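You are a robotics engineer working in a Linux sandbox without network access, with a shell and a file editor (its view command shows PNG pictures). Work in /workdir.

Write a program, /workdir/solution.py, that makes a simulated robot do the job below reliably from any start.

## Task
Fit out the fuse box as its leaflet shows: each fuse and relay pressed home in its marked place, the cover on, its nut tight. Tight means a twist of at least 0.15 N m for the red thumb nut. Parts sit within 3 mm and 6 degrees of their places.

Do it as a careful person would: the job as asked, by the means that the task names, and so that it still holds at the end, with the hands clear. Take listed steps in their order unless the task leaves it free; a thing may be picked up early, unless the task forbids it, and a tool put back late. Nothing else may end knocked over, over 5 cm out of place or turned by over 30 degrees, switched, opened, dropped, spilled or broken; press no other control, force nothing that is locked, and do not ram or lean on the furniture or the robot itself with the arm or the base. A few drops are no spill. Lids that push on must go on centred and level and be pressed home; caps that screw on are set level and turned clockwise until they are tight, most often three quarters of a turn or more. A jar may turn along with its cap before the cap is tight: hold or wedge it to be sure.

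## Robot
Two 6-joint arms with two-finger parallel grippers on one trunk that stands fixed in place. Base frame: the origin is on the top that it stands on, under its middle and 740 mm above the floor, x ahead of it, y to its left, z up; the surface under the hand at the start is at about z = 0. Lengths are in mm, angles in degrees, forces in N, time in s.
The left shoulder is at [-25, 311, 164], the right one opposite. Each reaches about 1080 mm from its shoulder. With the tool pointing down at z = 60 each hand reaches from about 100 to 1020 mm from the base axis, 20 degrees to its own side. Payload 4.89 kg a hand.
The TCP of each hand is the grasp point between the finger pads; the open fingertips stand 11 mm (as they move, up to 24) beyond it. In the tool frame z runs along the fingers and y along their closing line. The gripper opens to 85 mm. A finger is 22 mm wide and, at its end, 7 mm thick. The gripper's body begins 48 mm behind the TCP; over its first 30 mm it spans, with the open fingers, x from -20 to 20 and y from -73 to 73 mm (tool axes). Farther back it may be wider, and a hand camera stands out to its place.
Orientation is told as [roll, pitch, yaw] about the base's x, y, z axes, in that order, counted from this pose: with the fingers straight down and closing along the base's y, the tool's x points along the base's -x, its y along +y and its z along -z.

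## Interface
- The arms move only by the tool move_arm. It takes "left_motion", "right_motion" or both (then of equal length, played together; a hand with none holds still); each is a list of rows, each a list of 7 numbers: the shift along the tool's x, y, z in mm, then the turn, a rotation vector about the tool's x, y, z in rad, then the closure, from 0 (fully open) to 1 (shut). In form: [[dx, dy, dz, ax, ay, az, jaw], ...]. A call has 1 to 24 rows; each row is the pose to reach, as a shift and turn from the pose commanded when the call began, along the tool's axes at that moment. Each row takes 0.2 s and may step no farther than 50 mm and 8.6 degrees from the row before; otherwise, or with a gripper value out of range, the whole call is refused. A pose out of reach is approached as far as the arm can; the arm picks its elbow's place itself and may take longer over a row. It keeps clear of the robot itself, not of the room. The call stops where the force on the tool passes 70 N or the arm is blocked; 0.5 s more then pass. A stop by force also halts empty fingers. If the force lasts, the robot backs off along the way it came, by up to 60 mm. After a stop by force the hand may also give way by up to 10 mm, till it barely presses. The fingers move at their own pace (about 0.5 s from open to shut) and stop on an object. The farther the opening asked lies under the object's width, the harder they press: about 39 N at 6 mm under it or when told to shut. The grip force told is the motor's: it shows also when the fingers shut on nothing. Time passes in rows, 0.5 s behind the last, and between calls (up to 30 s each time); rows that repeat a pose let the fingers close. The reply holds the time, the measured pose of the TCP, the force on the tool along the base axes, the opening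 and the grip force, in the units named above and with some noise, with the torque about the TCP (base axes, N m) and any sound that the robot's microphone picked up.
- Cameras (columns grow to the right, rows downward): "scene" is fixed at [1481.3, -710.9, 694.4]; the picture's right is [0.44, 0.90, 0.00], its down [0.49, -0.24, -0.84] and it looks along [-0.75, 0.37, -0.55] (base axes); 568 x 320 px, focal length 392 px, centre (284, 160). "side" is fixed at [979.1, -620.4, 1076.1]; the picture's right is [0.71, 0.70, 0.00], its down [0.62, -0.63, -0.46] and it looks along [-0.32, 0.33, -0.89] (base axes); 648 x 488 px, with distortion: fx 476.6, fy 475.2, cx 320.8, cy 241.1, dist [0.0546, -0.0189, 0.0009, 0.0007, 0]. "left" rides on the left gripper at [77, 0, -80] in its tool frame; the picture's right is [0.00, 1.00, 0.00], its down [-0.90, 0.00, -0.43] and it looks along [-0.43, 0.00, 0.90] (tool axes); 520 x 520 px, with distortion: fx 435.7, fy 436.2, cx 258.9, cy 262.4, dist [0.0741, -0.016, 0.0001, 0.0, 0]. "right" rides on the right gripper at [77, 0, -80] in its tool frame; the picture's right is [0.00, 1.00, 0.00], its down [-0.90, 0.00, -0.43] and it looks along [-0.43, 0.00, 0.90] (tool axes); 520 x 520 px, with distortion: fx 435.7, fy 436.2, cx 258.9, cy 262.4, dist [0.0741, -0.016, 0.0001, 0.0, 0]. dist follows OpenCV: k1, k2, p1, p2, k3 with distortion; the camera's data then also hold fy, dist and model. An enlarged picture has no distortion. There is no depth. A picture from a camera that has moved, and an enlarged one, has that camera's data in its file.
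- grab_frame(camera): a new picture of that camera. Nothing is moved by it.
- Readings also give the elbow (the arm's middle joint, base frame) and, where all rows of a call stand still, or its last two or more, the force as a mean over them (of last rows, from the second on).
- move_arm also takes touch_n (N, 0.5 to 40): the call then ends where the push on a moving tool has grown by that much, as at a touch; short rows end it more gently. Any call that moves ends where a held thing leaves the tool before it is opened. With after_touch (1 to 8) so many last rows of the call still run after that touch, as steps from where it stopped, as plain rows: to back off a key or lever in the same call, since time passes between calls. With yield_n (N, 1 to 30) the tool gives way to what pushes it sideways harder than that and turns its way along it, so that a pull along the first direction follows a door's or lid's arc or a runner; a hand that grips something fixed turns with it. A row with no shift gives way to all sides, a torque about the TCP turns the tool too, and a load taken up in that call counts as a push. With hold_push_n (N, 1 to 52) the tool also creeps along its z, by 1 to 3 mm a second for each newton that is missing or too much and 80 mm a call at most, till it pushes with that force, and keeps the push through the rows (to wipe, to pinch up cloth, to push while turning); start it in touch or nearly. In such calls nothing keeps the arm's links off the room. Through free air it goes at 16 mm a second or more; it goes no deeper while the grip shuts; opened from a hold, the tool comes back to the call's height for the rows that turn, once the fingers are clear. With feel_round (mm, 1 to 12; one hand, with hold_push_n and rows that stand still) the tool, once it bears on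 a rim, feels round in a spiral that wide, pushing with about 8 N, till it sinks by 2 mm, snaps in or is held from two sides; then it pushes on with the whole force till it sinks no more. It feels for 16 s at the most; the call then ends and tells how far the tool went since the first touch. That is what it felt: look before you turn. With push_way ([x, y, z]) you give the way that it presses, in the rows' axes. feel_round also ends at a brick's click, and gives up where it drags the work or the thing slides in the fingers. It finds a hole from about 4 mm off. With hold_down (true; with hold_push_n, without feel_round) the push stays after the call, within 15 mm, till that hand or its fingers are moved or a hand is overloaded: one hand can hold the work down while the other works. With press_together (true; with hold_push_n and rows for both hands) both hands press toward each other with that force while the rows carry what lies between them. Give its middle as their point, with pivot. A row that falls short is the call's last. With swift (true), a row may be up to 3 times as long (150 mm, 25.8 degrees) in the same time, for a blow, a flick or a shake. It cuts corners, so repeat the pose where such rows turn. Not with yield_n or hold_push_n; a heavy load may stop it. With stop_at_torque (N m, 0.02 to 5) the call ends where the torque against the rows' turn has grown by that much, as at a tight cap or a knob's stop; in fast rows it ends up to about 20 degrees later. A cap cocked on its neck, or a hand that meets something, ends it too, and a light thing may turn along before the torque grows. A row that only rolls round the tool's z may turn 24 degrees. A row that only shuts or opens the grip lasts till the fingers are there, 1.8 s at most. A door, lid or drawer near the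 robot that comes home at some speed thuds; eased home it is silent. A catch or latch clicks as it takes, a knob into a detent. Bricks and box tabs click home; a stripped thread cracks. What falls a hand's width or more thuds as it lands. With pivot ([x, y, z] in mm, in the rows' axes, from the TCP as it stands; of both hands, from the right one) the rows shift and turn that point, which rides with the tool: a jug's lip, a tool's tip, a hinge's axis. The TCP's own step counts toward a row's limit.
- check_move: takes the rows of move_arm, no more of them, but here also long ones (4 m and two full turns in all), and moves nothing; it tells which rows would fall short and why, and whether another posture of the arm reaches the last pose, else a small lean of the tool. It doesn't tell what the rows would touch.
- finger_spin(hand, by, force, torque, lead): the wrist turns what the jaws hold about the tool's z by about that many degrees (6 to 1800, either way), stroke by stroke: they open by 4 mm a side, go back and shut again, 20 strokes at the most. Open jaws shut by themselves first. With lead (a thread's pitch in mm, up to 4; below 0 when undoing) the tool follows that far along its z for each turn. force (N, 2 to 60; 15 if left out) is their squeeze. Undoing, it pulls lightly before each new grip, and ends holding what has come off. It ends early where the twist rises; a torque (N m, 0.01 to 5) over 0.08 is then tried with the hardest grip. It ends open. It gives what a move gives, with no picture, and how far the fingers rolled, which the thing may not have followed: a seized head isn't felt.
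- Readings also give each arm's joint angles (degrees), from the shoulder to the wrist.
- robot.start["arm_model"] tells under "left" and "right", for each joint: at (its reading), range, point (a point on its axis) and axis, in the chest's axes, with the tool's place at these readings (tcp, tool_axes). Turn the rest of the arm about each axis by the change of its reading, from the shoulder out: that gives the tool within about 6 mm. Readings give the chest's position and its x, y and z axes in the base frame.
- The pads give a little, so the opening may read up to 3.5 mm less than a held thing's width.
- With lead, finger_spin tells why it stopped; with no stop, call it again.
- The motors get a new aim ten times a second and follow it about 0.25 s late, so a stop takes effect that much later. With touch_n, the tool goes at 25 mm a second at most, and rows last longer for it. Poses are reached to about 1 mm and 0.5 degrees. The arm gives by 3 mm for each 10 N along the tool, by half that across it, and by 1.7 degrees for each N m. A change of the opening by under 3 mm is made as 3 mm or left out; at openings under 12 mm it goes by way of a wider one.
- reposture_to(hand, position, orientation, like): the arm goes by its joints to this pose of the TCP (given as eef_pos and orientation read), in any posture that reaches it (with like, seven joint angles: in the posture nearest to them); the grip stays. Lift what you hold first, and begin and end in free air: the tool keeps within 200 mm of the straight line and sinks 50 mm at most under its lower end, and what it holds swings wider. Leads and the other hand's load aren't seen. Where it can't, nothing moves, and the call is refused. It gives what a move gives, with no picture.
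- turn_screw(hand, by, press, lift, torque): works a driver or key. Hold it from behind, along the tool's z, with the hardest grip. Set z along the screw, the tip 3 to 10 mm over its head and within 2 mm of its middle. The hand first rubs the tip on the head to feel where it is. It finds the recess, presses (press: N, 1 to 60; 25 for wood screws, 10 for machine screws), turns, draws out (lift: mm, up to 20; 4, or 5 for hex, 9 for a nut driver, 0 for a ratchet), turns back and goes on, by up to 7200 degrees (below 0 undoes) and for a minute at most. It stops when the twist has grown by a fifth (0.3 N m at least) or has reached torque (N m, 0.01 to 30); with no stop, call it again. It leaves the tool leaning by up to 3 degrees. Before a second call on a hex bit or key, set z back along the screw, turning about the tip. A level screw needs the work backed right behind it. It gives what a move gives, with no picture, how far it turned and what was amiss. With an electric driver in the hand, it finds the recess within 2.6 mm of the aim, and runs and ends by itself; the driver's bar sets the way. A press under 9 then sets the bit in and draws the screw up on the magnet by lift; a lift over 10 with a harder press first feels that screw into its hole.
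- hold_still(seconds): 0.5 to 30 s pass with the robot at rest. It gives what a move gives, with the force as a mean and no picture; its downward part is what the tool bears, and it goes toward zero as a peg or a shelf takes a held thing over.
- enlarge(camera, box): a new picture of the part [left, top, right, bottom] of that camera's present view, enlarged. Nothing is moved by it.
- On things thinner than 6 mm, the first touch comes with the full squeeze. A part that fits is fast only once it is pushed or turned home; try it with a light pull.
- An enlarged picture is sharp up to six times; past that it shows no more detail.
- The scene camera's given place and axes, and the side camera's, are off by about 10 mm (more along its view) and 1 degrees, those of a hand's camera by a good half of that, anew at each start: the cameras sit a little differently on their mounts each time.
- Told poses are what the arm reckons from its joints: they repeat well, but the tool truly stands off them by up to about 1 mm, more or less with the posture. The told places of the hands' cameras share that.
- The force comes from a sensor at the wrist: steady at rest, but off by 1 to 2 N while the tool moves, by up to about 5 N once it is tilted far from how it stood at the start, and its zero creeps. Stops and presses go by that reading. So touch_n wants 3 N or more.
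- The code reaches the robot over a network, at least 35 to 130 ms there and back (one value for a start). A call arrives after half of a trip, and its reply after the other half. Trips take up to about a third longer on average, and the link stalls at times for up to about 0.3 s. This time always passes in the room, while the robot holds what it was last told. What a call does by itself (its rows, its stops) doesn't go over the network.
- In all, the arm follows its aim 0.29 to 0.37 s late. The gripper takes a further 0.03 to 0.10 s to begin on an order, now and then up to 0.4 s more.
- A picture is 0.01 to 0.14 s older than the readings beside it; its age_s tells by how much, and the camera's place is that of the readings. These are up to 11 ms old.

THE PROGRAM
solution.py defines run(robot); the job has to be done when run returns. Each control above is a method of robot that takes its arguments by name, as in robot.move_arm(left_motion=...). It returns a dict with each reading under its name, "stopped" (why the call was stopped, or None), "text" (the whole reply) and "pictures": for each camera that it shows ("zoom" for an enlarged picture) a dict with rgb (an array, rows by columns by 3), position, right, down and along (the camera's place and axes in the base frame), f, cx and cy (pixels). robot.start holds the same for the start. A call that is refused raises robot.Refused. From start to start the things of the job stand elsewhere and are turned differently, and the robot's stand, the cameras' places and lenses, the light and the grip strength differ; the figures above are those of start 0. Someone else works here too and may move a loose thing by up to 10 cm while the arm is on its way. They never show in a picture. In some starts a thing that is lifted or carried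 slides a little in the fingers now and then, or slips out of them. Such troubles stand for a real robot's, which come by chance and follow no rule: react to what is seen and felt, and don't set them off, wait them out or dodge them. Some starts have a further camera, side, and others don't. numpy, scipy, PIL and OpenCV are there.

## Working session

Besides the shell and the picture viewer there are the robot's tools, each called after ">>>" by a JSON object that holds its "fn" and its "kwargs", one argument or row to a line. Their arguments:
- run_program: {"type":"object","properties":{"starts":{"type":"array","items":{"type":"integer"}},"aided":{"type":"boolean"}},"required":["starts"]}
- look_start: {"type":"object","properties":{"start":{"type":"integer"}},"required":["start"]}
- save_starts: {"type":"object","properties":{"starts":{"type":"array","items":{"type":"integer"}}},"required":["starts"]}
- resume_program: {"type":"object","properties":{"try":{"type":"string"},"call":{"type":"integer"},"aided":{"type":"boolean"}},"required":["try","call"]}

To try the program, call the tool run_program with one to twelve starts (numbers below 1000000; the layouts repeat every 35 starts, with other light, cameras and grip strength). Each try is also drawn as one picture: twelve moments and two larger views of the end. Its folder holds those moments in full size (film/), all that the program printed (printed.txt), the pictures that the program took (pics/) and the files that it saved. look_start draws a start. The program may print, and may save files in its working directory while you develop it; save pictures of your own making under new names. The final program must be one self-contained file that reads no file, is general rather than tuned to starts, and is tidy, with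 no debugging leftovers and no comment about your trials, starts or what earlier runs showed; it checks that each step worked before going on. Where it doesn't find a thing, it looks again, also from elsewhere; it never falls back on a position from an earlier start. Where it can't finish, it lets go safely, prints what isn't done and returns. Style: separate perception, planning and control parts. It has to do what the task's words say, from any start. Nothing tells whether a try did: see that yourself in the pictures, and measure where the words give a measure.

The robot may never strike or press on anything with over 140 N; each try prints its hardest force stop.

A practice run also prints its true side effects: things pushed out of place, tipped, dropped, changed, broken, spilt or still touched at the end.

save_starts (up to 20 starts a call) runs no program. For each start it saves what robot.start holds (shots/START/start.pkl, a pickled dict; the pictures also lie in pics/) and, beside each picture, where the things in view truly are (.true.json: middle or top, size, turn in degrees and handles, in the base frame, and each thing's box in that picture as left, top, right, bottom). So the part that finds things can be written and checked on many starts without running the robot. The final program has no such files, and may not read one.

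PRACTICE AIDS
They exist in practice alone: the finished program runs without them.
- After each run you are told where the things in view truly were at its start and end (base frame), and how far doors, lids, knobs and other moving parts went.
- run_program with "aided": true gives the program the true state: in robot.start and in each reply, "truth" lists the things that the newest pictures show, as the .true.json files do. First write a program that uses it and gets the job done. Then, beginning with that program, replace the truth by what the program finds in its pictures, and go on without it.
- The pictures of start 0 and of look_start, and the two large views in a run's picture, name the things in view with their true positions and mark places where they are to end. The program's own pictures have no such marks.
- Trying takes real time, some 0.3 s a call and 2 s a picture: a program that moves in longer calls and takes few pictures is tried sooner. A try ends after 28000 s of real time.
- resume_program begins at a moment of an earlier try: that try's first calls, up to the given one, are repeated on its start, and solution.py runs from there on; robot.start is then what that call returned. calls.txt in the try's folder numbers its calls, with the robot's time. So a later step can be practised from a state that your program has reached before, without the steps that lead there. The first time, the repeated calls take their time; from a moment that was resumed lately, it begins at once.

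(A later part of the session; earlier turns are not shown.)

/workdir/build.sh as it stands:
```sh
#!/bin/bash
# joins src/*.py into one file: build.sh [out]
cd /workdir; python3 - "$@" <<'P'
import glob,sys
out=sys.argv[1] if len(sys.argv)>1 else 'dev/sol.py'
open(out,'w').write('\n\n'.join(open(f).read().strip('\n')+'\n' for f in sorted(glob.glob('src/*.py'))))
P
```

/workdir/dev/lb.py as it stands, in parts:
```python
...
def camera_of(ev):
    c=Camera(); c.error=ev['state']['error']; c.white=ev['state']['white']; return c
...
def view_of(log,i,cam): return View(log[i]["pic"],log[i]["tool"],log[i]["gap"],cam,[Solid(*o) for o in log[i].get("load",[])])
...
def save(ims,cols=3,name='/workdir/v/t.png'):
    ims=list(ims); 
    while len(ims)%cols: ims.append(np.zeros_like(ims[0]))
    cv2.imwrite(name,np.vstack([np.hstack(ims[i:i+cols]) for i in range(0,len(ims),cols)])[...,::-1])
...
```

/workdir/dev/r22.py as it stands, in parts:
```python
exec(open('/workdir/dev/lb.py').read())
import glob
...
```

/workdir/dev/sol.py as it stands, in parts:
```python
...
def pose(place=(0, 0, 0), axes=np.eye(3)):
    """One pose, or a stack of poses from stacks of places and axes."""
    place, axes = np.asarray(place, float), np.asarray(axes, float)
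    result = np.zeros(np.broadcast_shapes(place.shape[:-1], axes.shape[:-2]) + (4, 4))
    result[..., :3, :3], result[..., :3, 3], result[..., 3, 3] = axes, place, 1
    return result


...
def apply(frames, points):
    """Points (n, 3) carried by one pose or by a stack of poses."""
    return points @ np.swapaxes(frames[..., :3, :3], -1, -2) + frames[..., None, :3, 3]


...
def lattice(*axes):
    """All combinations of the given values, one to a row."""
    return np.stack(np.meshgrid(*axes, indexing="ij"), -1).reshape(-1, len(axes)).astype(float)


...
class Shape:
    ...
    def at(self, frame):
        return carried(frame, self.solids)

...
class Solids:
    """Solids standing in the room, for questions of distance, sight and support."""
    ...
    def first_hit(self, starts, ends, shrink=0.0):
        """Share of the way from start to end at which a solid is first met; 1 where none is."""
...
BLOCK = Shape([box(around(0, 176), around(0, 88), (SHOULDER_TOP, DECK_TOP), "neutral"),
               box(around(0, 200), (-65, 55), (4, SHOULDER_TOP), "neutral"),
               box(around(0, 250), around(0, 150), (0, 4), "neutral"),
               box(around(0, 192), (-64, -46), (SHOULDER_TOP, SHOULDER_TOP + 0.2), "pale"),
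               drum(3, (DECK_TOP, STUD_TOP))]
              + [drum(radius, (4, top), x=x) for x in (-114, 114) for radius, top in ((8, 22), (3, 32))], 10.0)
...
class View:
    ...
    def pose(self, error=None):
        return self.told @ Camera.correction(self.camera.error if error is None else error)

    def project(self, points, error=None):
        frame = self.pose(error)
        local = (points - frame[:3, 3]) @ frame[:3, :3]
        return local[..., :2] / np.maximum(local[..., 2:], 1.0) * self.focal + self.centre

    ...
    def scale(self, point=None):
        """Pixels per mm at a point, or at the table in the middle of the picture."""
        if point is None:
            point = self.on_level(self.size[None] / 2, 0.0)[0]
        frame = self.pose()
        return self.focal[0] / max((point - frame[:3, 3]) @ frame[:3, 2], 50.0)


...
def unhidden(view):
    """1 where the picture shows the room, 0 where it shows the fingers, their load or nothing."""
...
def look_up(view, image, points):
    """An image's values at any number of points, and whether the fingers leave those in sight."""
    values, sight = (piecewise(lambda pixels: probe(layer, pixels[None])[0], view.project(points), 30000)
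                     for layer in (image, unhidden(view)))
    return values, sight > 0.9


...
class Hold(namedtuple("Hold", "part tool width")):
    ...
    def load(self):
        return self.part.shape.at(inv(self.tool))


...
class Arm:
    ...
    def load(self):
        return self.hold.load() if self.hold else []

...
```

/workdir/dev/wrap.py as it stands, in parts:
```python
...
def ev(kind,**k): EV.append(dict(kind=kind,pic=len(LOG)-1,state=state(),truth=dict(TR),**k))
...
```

```bash
cd /workdir && ls runs | tail -14; for s in 56; do f=$(ls -d runs/028*start$s*/trace.txt); grep -v '^    #' $f | cut -c1-200 | tail -60; done
```

```text
027_start49
027_start80
028_start28
028_start29
028_start30
028_start31
028_start32
028_start33
028_start34
028_start54
028_start55
028_start56
028_start61
028_start62
  check e75 True stand [ 647.8 -316. ] -0.07 ([648.0, -315.0], 0.0)
  touch at -0.6 [-0.2 -0.6]
 grasp e76 ('lean 0', array([ 0. ,  0. , 29.3]), 27.8) 0.5s
  refit e77 1.27 moved 3.6/0.7 err [ 0.4 -2.5 -0.5] yaw 0.3 tilt 0.0/0
 goal e78 (0, array([40., 22., 34.])) 0.1s
  slots due 2 seen (4, 0.6)
  check e79 True block [ 878.4 -229.5] 0.25 ([878.0, -228.0], 0.0)
  touch at +9.6 [-0.7  0.1]
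  plugged True [-1.  -0.5 -0.4]
  => True 8s [917.0, -205.0, 42.0]
  locate e80 6s 2 block [ 878.  -229.6] 0.48 ([878.0, -228.0], 0.0)
  home yellow fuse True 1.24
  home green fuse True 1.11
  home orange fuse True 1.14
  home red fuse True 1.24
  home blue fuse True 1.26
  home white fuse True 0.82
  home black relay True 0.44
  home grey relay True 1.12
== cover
 grasp e81 ('lean 38', array([-2.7, 10.1, 79.5]), 36.0) 0.4s
  refit e82 1.72 moved 2.7/0.3 err [-1.2 -1.8 -0.5] yaw -0.4 tilt 0.0/0
      TRUTH #383 clear fuse cover [1079.0, -299.0, 34.0] -86.0 -> [1094.0, -247.0, 34.0] -86.0 0 tcp [1068.2, -304.9, 108.6] t 744.3
      TRUTH #384 clear fuse cover [1094.0, -247.0, 34.0] -86.0 -> [1096.0, -239.0, 34.0] -86.0 0 tcp [1068.3, -304.9, 108.6] t 745.6
  !! SETBACK the fingers didn't close on it
  found cover 0.95 [1095.2 -240.9   60.2] err [-0.8 -1.9 -0.5] yaw -0.3 tilt 0.0/0
  find e83 2s missing []
 grasp e84 ('lean 38', array([ 0. , 11.9, 79.5]), 36.0) 0.4s
  refit e85 1.20 moved 2.9/0.2 err [ 1.4 -0.  -0.5] yaw -0.1 tilt 0.0/0
  !! SETBACK there is no room to grip it
  found cover 1.15 [1096.1 -240.7   60.2] err [ 0.1 -1.7 -0.5] yaw -0.0 tilt 0.0/0
  find e86 2s missing []
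 grasp e87 ('lean 38', array([-3.1, 11.5, 79.5]), 36.0) 0.4s
 slide [-18.  -6.   0.] 1.8s
  refit e88 1.40 moved 0.8/0.1 err [ 0.1 -2.6 -0.5] yaw -0.1 tilt 0.0/0
  touch at -2.2 [ 0.3 -0.1]
      TRUTH #411 clear fuse cover [1096.0, -239.0, 34.0] -86.0 -> [1081.0, -244.0, 33.0] -86.0 0 tcp [1065.8, -241.7, 87.5] t 796.6
  found cover 1.03 [1079.6 -246.    60.2] err [-1.4 -2.  -0.5] yaw -0.5 tilt 0.0/0
  find e89 2s missing []
 grasp e90 ('lean 45', array([ 3.3, 12.2, 78.7]), 36.0) 0.4s
  refit e91 1.64 moved 1.2/0.1 err [-2.6 -1.6 -0.5] yaw -0.3 tilt 0.0/0
      TRUTH #424 clear fuse cover [1081.0, -244.0, 34.0] -86.0 -> [1080.0, -247.0, 34.0] -86.0 0 tcp [1066.1, -243.2, 78.7] t 821.3
 goal e92 (0, array([ 0.,  0., 15.])) 0.1s
  check e93 True block [ 878.  -229.6] 0.48 ([878.0, -228.0], 0.0)
  touch at -0.7 [-0.4 -0.6]
  close_cover [-0.1 -0.8 -1. ]
  => True 11s [878.0, -229.0, 48.0]
  locate e94 8s 2 block [ 878.  -229.6] 0.44 ([878.0, -228.0], 0.0)
  home cover True 1.09
== thumb nut
 grasp e95 ('lean 0', array([-0. ,  0. , 28.6]), 27.4) 0.5s
  refit e96 1.41 moved 1.1/0.0 err [ 0.9 -1.8 -0.5] yaw 43.1 tilt 0.0/0
 goal e97 (0, array([ 0.,  0., 81.])) 0.1s
  check e98 True block [ 878.  -229.6] 0.44 ([878.0, -228.0], 0.0)
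  touch at +5.9 [ 0.1 -0.2]
  set_nut [-0.2 -0.2  5.1]
  => True 1s [877.0, -228.0, 88.0]
calls 476 pictures 71 cpu 109
SUM ['slide', 'gre:there is no room t', "cov:the fingers didn't", 'cov:there is no room t', 'slide']
['VmHWM:\t  323488 kB']
```

```bash
cd /workdir && for s in 31 33; do f=$(ls -d runs/028*start$s*/trace.txt); echo == $s; grep -v '^    #' $f | cut -c1-170 | grep -n -B4 -A4 -i "didn't find\|fingers met" | head -60; done
```

```text
== 31
146-  touch at +11.8 [-0.2 -0.1]
147-  touch at +11.8 [0.1 0.1]
148-  touch at +11.7 [0.3 0.1]
149-  touch at +12.0 [-0.5 -0.1]
150:  !! SETBACK its blades didn't find the stand's slot
151-  locate e73 0s 2 stand [ 648.6 -316.9] 0.33 ([648.0, -315.0], 0.0)
152- goal e74 (1, array([ 26.5, -20. ,  18. ])) 0.4s
153-  slots due 3 seen (3, 1.9)
154-  check e75 True stand [ 648.6 -316.9] 0.33 ([648.0, -315.0], 0.0)
--
160-  touch at +11.7 [ 0.1 -0.1]
161-  touch at +11.9 [-0.3  0. ]
162-  touch at +12.1 [ 0.7 -0.1]
163-  touch at +12.1 [-0.1  0.2]
164:  !! SETBACK its blades didn't find the stand's slot
165-      SLID #400 [-2.8  0.4 31.1] -> [-2.7 -0.1 35.4] at [568.4, -356.8, 172.6] t 717.9
166-  locate e76 0s 2 stand [ 649. -317.] 0.67 ([648.0, -315.0], 0.0)
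167- goal e77 (2, array([-14. ,   0. ,  22.4])) 0.6s
168-  slots due 2 seen (4, 1.5)
== 33
34-  => True 7s [882.0, -402.0, 39.0]
35-== green fuse
36- grasp e13 ('lean 24', array([22.4,  0. ,  8.3]), 29.0) 0.7s
37-  refit e14 1.65 moved 2.8/0.9 err [2.7 0.8 0.5] yaw 0.4 tilt 88.5/88
38:  !! SETBACK the fingers met something on the way down
39-  found green fuse 1.30 [ 606.2 -209.5    4.7] err [2.2 2.3 0.5] yaw 0.8 tilt 88.5/88
40-  find e15 1s missing []
41- grasp e16 ('lean 39', array([21.9, -0. ,  7.7]), 29.0) 0.7s
42-  refit e17 1.60 moved 1.5/0.2 err [2.8 0.8 0.5] yaw 0.6 tilt 88.5/88
43:  !! SETBACK the fingers met something on the way down
44-  found green fuse 1.17 [ 606.3 -209.5    4.7] err [2.2 2.2 0.5] yaw 0.8 tilt 88.5/88
45-  find e18 1s missing []
46- grasp e19 ('lean 24', array([22.4, -0. ,  9.8]), 29.0) 0.8s
47- slide [0. 6. 0.] 1.6s
--
208-  touch at +12.1 [-0.2  0.1]
209-  set_nut [ 0.5 -2.3  5.9]
210-  => True 1s [835.0, -346.0, 88.0]
211-calls 467 pictures 75 cpu 116
212:SUM ['slide', 'gre:the fingers met so', 'gre:the fingers met so', 'slide', 'slide', "ora:isn't where was"]
213-['VmHWM:\t  324916 kB']
```

```bash
cd /workdir && ls runs/028_start31 runs/028_start31/film; python3 - <<'P'
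import json,glob
f=sorted(glob.glob('shots/7/pics/*right*.true.json')+glob.glob('shots/7/*right*.true.json'))
print(f)
d=json.load(open(f[0]))
print(type(d))
for t in (d if isinstance(d,list) else d.get('things',d)):
    print(json.dumps(t)[:260])
P
```

```text
runs/028_start31:
calls.txt
film
film.png
log.pkl
pics
pics.pkl
printed.txt
solution.py
trace.txt

runs/028_start31/film:
00_0s.png
01_67s.png
02_107s.png
03_159s.png
04_218s.png
05_303s.png
06_466s.png
07_641s.png
08_837s.png
09_980s.png
10_1145s.png
11_1364s.png
['shots/7/pics/000_right.true.json']
<class 'dict'>
{"name": "fuse block", "centre": [813.0, -288.0, 47.0], "size": [250.0, 150.0, 93.0], "yaw": -6.0, "tilt": 0, "foot_top_z": [0.0, 93.0], "box": [318, 384, 442, 529]}
{"name": "clear fuse cover", "centre": [1032.0, -316.0, 34.0], "size": [184.0, 96.0, 67.0], "yaw": 87.0, "tilt": 0, "foot_top_z": [0.0, 67.0]}
{"name": "large yellow fuse", "centre": [880.0, -446.0, 4.0], "size": [10.0, 29.0, 34.0], "yaw": 170.0, "tilt": 88, "foot_top_z": [-1.0, 10.0], "box": [257, 488, 281, 512]}
{"name": "large green fuse", "centre": [794.0, -427.0, 4.0], "size": [10.0, 29.0, 34.0], "yaw": -5.0, "tilt": 88, "foot_top_z": [-1.0, 10.0], "box": [274, 440, 298, 462]}
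{"name": "large orange fuse", "centre": [508.0, -510.0, 4.0], "size": [10.0, 29.0, 34.0], "yaw": 47.0, "tilt": 88, "foot_top_z": [-1.0, 10.0], "box": [189, 230, 231, 269]}
{"name": "large red fuse", "centre": [759.0, -494.0, 4.0], "size": [10.0, 29.0, 34.0], "yaw": 11.0, "tilt": 88, "foot_top_z": [-1.0, 10.0], "box": [218, 418, 244, 443]}
{"name": "large blue fuse", "centre": [446.0, -381.0, 4.0], "size": [10.0, 29.0, 34.0], "yaw": -96.0, "tilt": 88, "foot_top_z": [-1.0, 10.0], "box": [322, 177, 363, 210]}
{"name": "large white fuse", "centre": [821.0, -483.0, 4.0], "size": [10.0, 29.0, 34.0], "yaw": 117.0, "tilt": 88, "foot_top_z": [-1.0, 10.0], "box": [226, 456, 257, 482]}
{"name": "black relay", "centre": [495.0, -314.0, 14.0], "size": [28.0, 28.0, 37.0], "yaw": 9.0, "tilt": 90, "foot_top_z": [0.0, 28.0], "box": [389, 219, 426, 265]}
{"name": "grey relay", "centre": [707.0, -419.0, 14.0], "size": [28.0, 28.0, 37.0], "yaw": 55.0, "tilt": 90, "foot_top_z": [0.0, 28.0], "box": [275, 384, 313, 424]}
{"name": "red thumb nut", "centre": [1066.0, -465.0, 8.0], "size": [28.0, 28.0, 15.0], "yaw": 22.0, "tilt": 0, "foot_top_z": [0.0, 15.0]}
{"name": "model boat leaflet", "centre": [469.0, -20.0, 133.0], "size": [420.0, 193.0, 265.0], "yaw": -90.0, "tilt": 0, "foot_top_z": [0.0, 265.0], "box": [473, 109, 525, 299]}
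{"name": "cabin roof", "centre": [322.0, -20.0, 21.0], "size": [245.0, 58.0, 17.0], "yaw": -90.0, "tilt": 0, "foot_top_z": [12.0, 29.0]}
{"name": "roof rest", "centre": [322.0, -20.0, 6.0], "size": [162.0, 60.0, 12.0], "yaw": -90.0, "tilt": 0, "foot_top_z": [0.0, 12.0]}
{"name": "model water can", "centre": [275.0, -453.0, 25.0], "size": [21.0, 21.0, 34.0], "yaw": -90.0, "tilt": 0, "foot_top_z": [9.0, 42.0]}
{"name": "model chimney", "centre": [275.0, -349.0, 30.0], "size": [14.0, 14.0, 44.0], "yaw": -90.0, "tilt": 0, "foot_top_z": [9.0, 52.0]}
```

View /workdir/runs/028_start31/film.png

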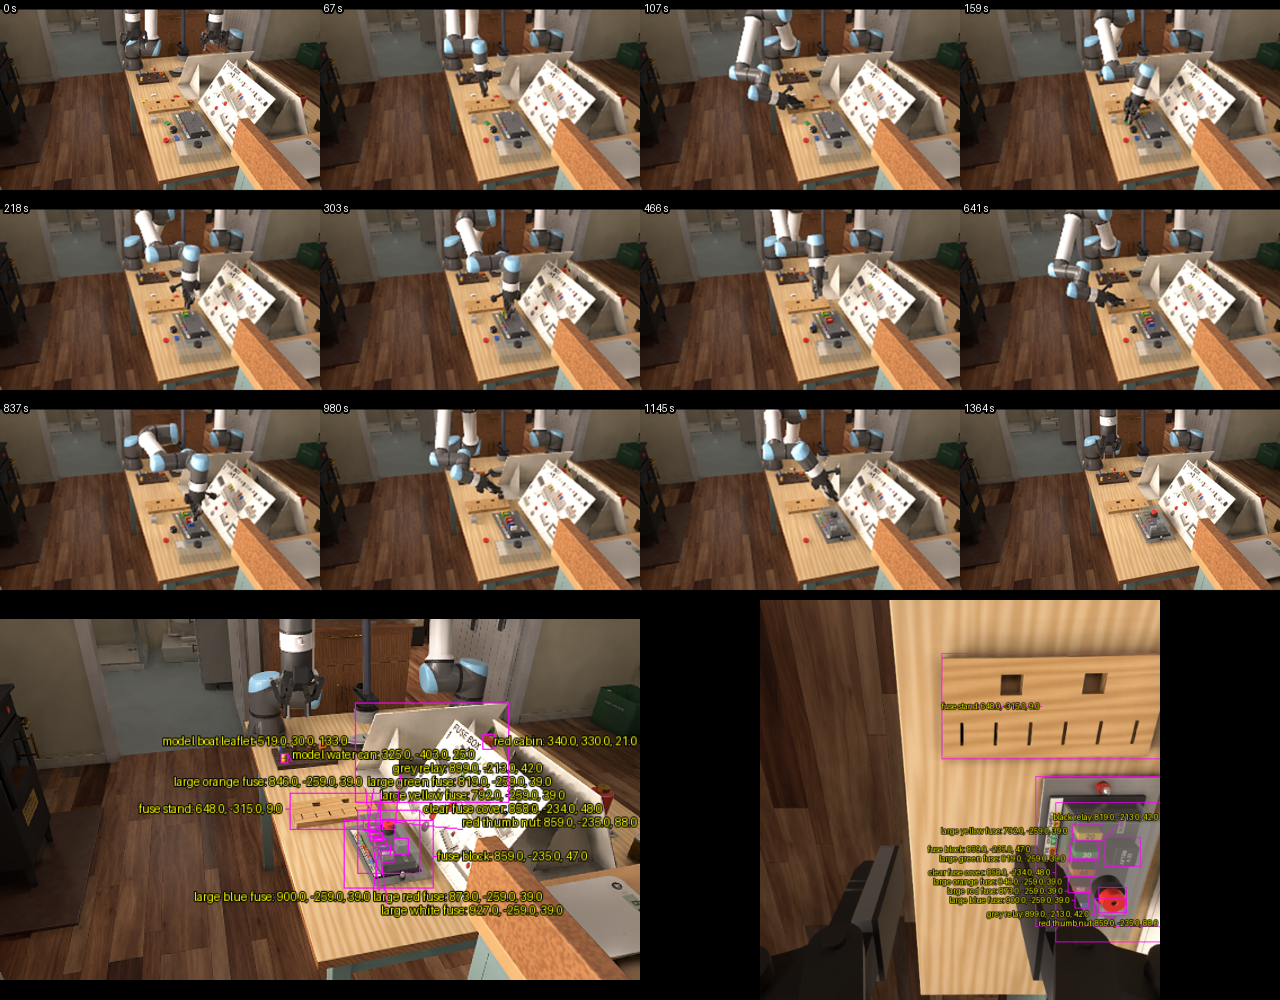

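```bash
cd /workdir && cat dev/lb.py | head -60; sed -n 1,60p dev/wrap.py; ls runs | wc -l; ls runs | sed 's/.*start//' | sort -n | uniq | tr '\n' ' '
```

```text
import sys,pickle,os,time
os.environ['OMP_NUM_THREADS']='1';os.environ['OPENBLAS_NUM_THREADS']='1'
_f='/tmp/sol_%d.py'%os.getpid(); os.system('cd /workdir; ./build.sh '+_f)
exec(compile(open(_f).read(),_f,'exec'))
np.set_printoptions(suppress=True,precision=2,linewidth=200)
PN={p.name:p for p in PARTS}
TN={p.name:{'fuse':'large '+p.name,'relay':p.name,'cover':'clear fuse cover','nut':'red thumb nut'}[p.kind] for p in PARTS}
def load(run):
    import glob
    f=glob.glob('/workdir/runs/%s*/log.pkl'%run)[0]; d=pickle.load(open(f,'rb'))
    if d['log'] is None:
        d['log']=[]; g=open(f.replace('log.pkl','pics.pkl'),'rb')
        while g.peek(1): d['log'].append(pickle.load(g))
    return d['log'],d['events']
def camera_of(ev):
    c=Camera(); c.error=ev['state']['error']; c.white=ev['state']['white']; return c
def bench_of(ev):
    s=ev['state']; b=Bench(); b.fixtures=dict(s['fixtures']); b.scenery=[Solid(*o) for o in s['scenery']]; b.outline=s['outline']; b.places=dict(s['places']); b.seated=[PN[n] for n in s['seated']]; return b
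def view_of(log,i,cam): return View(log[i]["pic"],log[i]["tool"],log[i]["gap"],cam,[Solid(*o) for o in log[i].get("load",[])])
def draw(view,items,point=None,size=70,out=520,base=None):
    img=view.rgb if base is None else base
    if point is None: o=np.zeros(2); k=out/view.size[0]
    else:
        c=view.project(point[None])[0]; h=size/2*view.scale(point); o=c-h; k=out/(2*h)
    M=np.array([[k,0,-o[0]*k],[0,k,-o[1]*k]]); im=cv2.warpAffine(img,M,(out,out),flags=cv2.INTER_CUBIC)
    for solids,col in items:
        for s in solids:
            if s.round:
                a=np.linspace(0,2*np.pi,40)
                for z in(-1,1):
                    P=apply(s.frame,np.c_[np.cos(a),np.sin(a),0*a+z]*s.half); p=(view.project(P)-o)*k
                    cv2.polylines(im,[np.int32(p*16)],False,col,1,cv2.LINE_AA,4)
                continue
            C=lattice(*[(-1,1)]*3); p=(view.project(apply(s.frame,C*s.half))-o)*k
            for i in range(8):
                for j in range(i):
                    if abs(C[i]-C[j]).sum()==2: cv2.line(im,tuple(np.int32(np.clip(p[i],-3000,3000)*16).tolist()),tuple(np.int32(np.clip(p[j],-3000,3000)*16).tolist()),col,1,cv2.LINE_AA,4)
    return im
def save(ims,cols=3,name='/workdir/v/t.png'):
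    ims=list(ims); 
    while len(ims)%cols: ims.append(np.zeros_like(ims[0]))
    cv2.imwrite(name,np.vstack([np.hstack(ims[i:i+cols]) for i in range(0,len(ims),cols)])[...,::-1])
def grey(a): return np.uint8(np.clip(a,0,1)*255)[...,None].repeat(3,2)
def views_from_pics(run,cam,gap=85.3):
    import glob,json
    from PIL import Image
    V=[]
    for f in sorted(glob.glob('/workdir/runs/%s/pics/*_right.png'%run)):
        if '/000_' in f: continue
        p=json.load(open(f[:-4]+'.json')); p['rgb']=np.array(Image.open(f).convert('RGB'))
        C=pose(p['position'],np.array([p['right'],p['down'],p['along']]).T)
        M=pose(CAMERA_PLACE,np.array([Y,np.cross(Y,unit(CAMERA_AXIS)),unit(CAMERA_AXIS)]).T*[1,-1,1])
        if np.linalg.det(M[:3,:3])<0: M[:3,1]*=-1
        V.append(View(p,C@inv(M),gap,cam))
    return V
def surveys(pattern='0'):
    import glob
    for d in sorted(glob.glob('/workdir/runs/%s*'%pattern)):
        name=d.split('/')[-1]; cam=Camera()
        if name.startswith('008'):


# ---------------- dev wrapper: logs calls, pictures and truth
import pickle, time, traceback, sys
np.set_printoptions(suppress=True,precision=1,linewidth=250)
PICS=open('pics.pkl','wb'); LOG=[]; TR={}; OUT=open('trace.txt','w'); JOB=[None]; CUR=[None]; SUM=[]
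TN={p.name:{'fuse':'large '+p.name,'relay':p.name,'cover':'clear fuse cover','nut':'red thumb nut'}[p.kind] for p in PARTS}
def say(*a): print(*a,file=OUT,flush=True)
def terr(part,F):
    t=TR.get(TN[part.name])
    if not t: return ''
    c=apply(F,np.array([[0,0,{'fuse':5,'relay':7.5,'nut':7.5,'cover':33.5}[part.kind]]]))[0]
    yaw=np.degrees(np.arctan2(-F[1,2],-F[0,2])) if t['tilt']>30 else yaw_of(F); m=360 if t['tilt']>30 else 180
    return f"err {c-t['centre']} yaw {(yaw-t['yaw']+m/2)%m-m/2:.1f} tilt {angle_between(F[:3,2],Z):.1f}/{t['tilt']}"
class Spy:
    def __init__(s,r): s.r=r; s.start=r.start; s.Refused=r.Refused; s.n=0; s.inhand=None; s.note(r.start)
    def note(s,rep):
        hold=JOB[0] and JOB[0].arm.hold
        if not hold: s.inhand=None
        for t in rep.get('truth') or []:
            if 'yaw' not in t or 'centre' not in t: continue
            o=TR.get(t['name'])
            if hold and t['name']==TN[hold.part.name]:
                if 'right_eef_pos' not in rep: TR[t['name']]=t; continue
                c=apply(inv(tool_pose(rep['right_eef_pos'],rep['right_orientation'])),np.array([t['centre']],float))[0]
                if s.inhand is not None and norm(c-s.inhand)>2.8: say('      SLID #%d'%s.n,s.inhand,'->',c,'at',rep['right_eef_pos'],'t',rep['t'])
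                if s.inhand is None or norm(c-s.inhand)>2.8: s.inhand=c
            elif o and 'vent' not in t['name'] and (norm(np.subtract(o['centre'],t['centre']))>2.5 or abs((o['yaw']-t['yaw']+180)%360-180)>(2 if t['name']!=TN.get(CUR[0]) else 10) and 'relay' not in t['name'] and 'nut' not in t['name']): say('      TRUTH #%d'%s.n,t['name'],o['centre'],o['yaw'],'->',t['centre'],t['yaw'],t['tilt'],'tcp',rep.get('right_eef_pos'),'t',rep.get('t'))
            TR[t['name']]=t
    def __getattr__(s,k):
        def f(**kw):
            hold=JOB[0] and JOB[0].arm.hold
            if k=='move_arm' and hold and DROP.get(hold.part.name,0)>0 and set(kw)=={'right_motion'} and len(kw['right_motion'])>5 and RNG.random()<.7:
                DROP[hold.part.name]-=1; rows=np.array(kw['right_motion']); j=RNG.integers(1,len(rows)) if RNG.random()<.6 else len(rows)-1; rows=np.r_[rows,rows[[-1]*3]][:j+3][:24]; rows[j:,6]=1-(hold.width+25)/85.3
                s.r.move_arm(right_motion=rows.tolist()); rep=dict(s.r.move_arm(right_motion=[[0]*6+[1]]*4)); rep['stopped']='the held thing left the tool'; s.n+=2; say('    FORCED DROP',rep['right_eef_pos'],rep['right_orientation'],rep['right_finger_gap']); s.note(rep); return rep
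            rep=getattr(s.r,k)(**kw); s.n+=1; s.note(rep)
            if k in ('grab_frame','enlarge'):
                a=JOB[0].arm; LOG.append(0); pickle.dump(dict(n=s.n,pic=list(rep['pictures'].values())[0],tool=a.tool,gap=a.gap,load=[tuple(o) for o in a.load],truth=rep.get('truth')),PICS); PICS.flush(); say('    #%d picture %d'%(s.n,len(LOG)-1))
            elif set(kw)-{'right_motion','touch_n'} or rep['stopped'] or rep.get('heard'):
                say('    #%d'%s.n,k[:6],{a:b for a,b in kw.items() if a not in('right_motion','left_motion','push_way','hand')},rep['right_eef_pos'],rep['right_orientation'],'F',rep['right_wrist_force'],'gap',rep['right_finger_gap'],(rep['stopped'] or '').split('hand): ')[-1][:(9 if 'changed by' in (rep['stopped'] or '') else 400 if k=='finger_spin' else 40)],*[b for a,b in rep.items() if a in('heard','the right tool went since the first touch','fingers rolled','stops so far')])
            return rep
        return f
def hook(owner,name,after=None,before=None):
    g=owner[name] if isinstance(owner,dict) else getattr(owner,name)
    def f(*a,**k):
        if before: before(*a,**k)
        t=time.process_time(); r=g(*a,**k)
        if after: after(r,time.process_time()-t,*a,**k)
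        return r
    if isinstance(owner,dict): owner[name]=f
    else: setattr(owner,name,f)
G=globals(); PN={p.name:p for p in PARTS}
def state():
    j=JOB[0]; b=j.bench; h=j.arm.hold; return dict(fixtures=dict(b.fixtures),scenery=[tuple(o) for o in b.scenery],outline=b.outline,places=dict(b.places),seated=[p.name for p in b.seated],error=j.arm.camera.error.copy(),white=j.arm.camera.white.copy(),hold=h and (h.part.name,h.tool,h.width),aim=j.arm.aim,n=j.arm.robot.n)
EV=[]
def ev(kind,**k): EV.append(dict(kind=kind,pic=len(LOG)-1,state=state(),truth=dict(TR),**k))
hook(G,'find_parts',lambda r,t,parts,views,bench,region:(ev('find',parts=[p.name for p in parts],nviews=len(views),region=region,result={n:tuple(s) for n,s in r.items()}),[say('  found',n,'%.2f'%s.rating,PN[n].shape.middle_at(s.frame),terr(PN[n],s.frame)) for n,s in r.items()],say('  find e%d %.0fs missing'%(len(EV)-1,t),[p.name for p in parts if p.name not in r])))
hook(G,'refit_part',lambda r,t,part,frame,view,others:(ev('refit',part=part.name,frame=frame,result=r.frame,rating=r.rating),say('  refit e%d %.2f moved %.1f/%.1f'%(len(EV)-1,r.rating,*difference(frame@part.shape.body.frame,r.frame@part.shape.body.frame)),terr(part,r.frame))))
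def fx(name):
    F=JOB[0].bench.fixtures[name]; T=TR.get('fuse '+name); return '%s %s %.2f %s'%(name,F[:2,3],yaw_of(F),T and (T['centre'][:2],T['yaw']))
81
0 1 2 3 4 5 6 7 8 9 10 11 12 13 14 15 16 17 18 19 20 21 22 23 24 25 26 27 28 29 30 31 32 33 34 35 36 37 38 39 40 41 42 43 44 45 46 47 49 54 55 56 61 62 80 
```

```bash
cd /workdir && cat > dev/marks.py <<'P'
exec(open('/workdir/dev/lb.py').read())
import glob
done={}
for d in sorted(glob.glob('/workdir/runs/0*'),reverse=True):
    name=d.split('/')[-1]; s=int(name.split('start')[1])%35
    if s in done or not os.path.exists(d+'/pics.pkl') or not os.path.exists(d+'/log.pkl'): continue
    try:
        evs=pickle.load(open(d+'/log.pkl','rb'))['events']; ev=[e for e in evs if e['kind']=='find'][0]
        g=open(d+'/pics.pkl','rb'); log=[pickle.load(g) for _ in range(9)]
    except Exception as e: print(name,e); continue
    cam=camera_of(ev); B=ev['state']['fixtures']['block']
    P=lattice(np.arange(-40,-68,-0.5),np.arange(-100,100,0.5),[15])[:,[1,0,2]]
    best=None
    for i in range(9):
        v=view_of(log,i,cam); W=apply(B,P); px=v.project(W); ok=look_up(v,unhidden(v),W)[1].mean()
        sc=ok**8*v.scale(B[:3,3])*(Solids(BLOCK.at(B)[:1]).first_hit(v.pose()[:3,3],W[8000::200])>=1).mean()**3
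        if best is None or sc>best[0]: best=(sc,v,px)
    im=cv2.remap(best[1].rgb,np.float32(best[2]).reshape(56,400,2),None,cv2.INTER_CUBIC)
    cv2.putText(im,str(s),(0,12),0,0.5,(255,255,0),1); done[s]=im
print(sorted(done))
save([done[k] for k in sorted(done)],3,'/workdir/v/marks.png')
P
python3 dev/marks.py
```

```text
[10, 12, 14, 15, 16, 17, 19, 20, 21, 23, 25, 26, 27, 28, 29, 30, 31, 32, 33, 34]
```

View /workdir/v/marks.png

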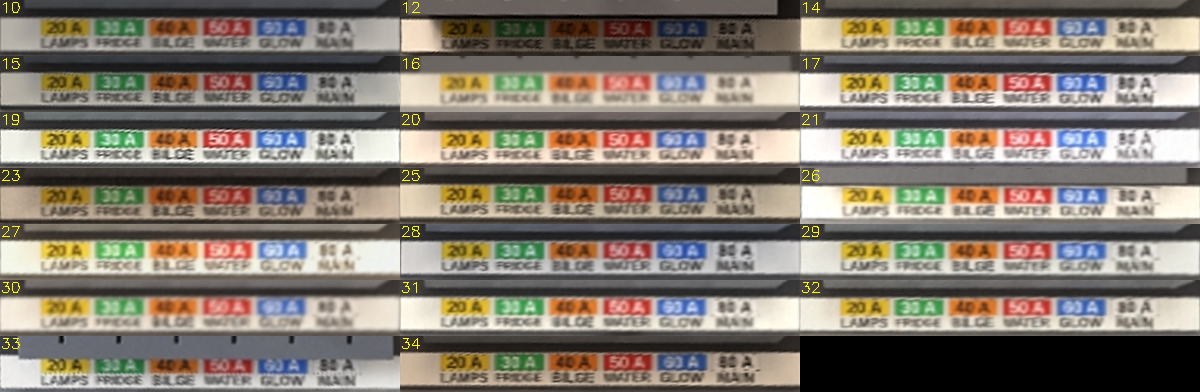

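```bash
cd /workdir && cp -r src dev/src_v4 && awk 'length>120{c++} END{print c}' src/*.py; awk 'length>120{print FILENAME":"FNR": "length}' src/*.py | tr '\n' ' '; ./build.sh /tmp/s.py; python3 - <<'P'
import ast,collections,re
src=open('/tmp/s.py').read(); t=ast.parse(src)
names=[]
for n in ast.walk(t):
    if isinstance(n,(ast.FunctionDef,ast.ClassDef)): names.append(n.name)
for n in t.body:
    if isinstance(n,ast.Assign):
        for x in ast.walk(n.targets[0]):
            if isinstance(x,ast.Name): names.append(x.id)
print('\nused once:',[n for n in names if len(re.findall(r'\b'+n+r'\b',src))<2])
for f in ast.walk(t):
    if isinstance(f,ast.FunctionDef):
        st={x.id for x in ast.walk(f) if isinstance(x,ast.Name) and isinstance(x.ctx,ast.Store)}|{a.arg for a in f.args.args}
        ld={x.id for x in ast.walk(f) if isinstance(x,ast.Name) and isinstance(x.ctx,ast.Load)}
        u=st-ld-{'_','self'}
        if u: print(f.name,u)
print('no doc:',[f.name for f in ast.walk(t) if isinstance(f,ast.FunctionDef) and not ast.get_docstring(f) and f.end_lineno-f.lineno>7])
P
```

```text
48
src/b_shapes.py:46: 121 src/b_shapes.py:76: 151 src/b_shapes.py:168: 122 src/b_shapes.py:216: 122 src/c_camera.py:136: 123 src/c_camera.py:142: 124 src/d_fitting.py:42: 121 src/d_fitting.py:44: 129 src/d_fitting.py:144: 135 src/d_fitting.py:165: 125 src/e_finding.py:58: 130 src/e_finding.py:70: 132 src/e_finding.py:170: 128 src/e_finding.py:232: 124 src/e_finding.py:233: 125 src/e_finding.py:238: 123 src/e_finding.py:281: 122 src/e_finding.py:310: 127 src/g_routes.py:24: 123 src/g_routes.py:117: 123 src/g_routes.py:172: 140 src/h_grasps.py:12: 133 src/h_grasps.py:48: 131 src/h_grasps.py:61: 129 src/h_grasps.py:62: 127 src/h_grasps.py:72: 125 src/h_grasps.py:92: 123 src/h_grasps.py:100: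 139 src/h_grasps.py:103: 123 src/h_grasps.py:109: 121 src/h_grasps.py:110: 129 src/h_grasps.py:127: 130 src/h_grasps.py:173: 133 src/h_grasps.py:181: 130 src/h_grasps.py:192: 121 src/h_grasps.py:206: 122 src/h_grasps.py:208: 127 src/i_control.py:120: 122 src/i_control.py:145: 124 src/i_control.py:151: 121 src/i_control.py:152: 121 src/j_handling.py:64: 126 src/j_handling.py:66: 132 src/k_scout.py:113: 122 src/k_scout.py:131: 125 src/k_scout.py:151: 131 src/k_scout.py:157: 125 src/l_job.py:187: 127 
used once: []
__init__ {'stuffs'}
no doc: ['__init__', '__init__', 'tally', '__init__', '__init__', '__init__', 'run', 'fetch', 'run']
```

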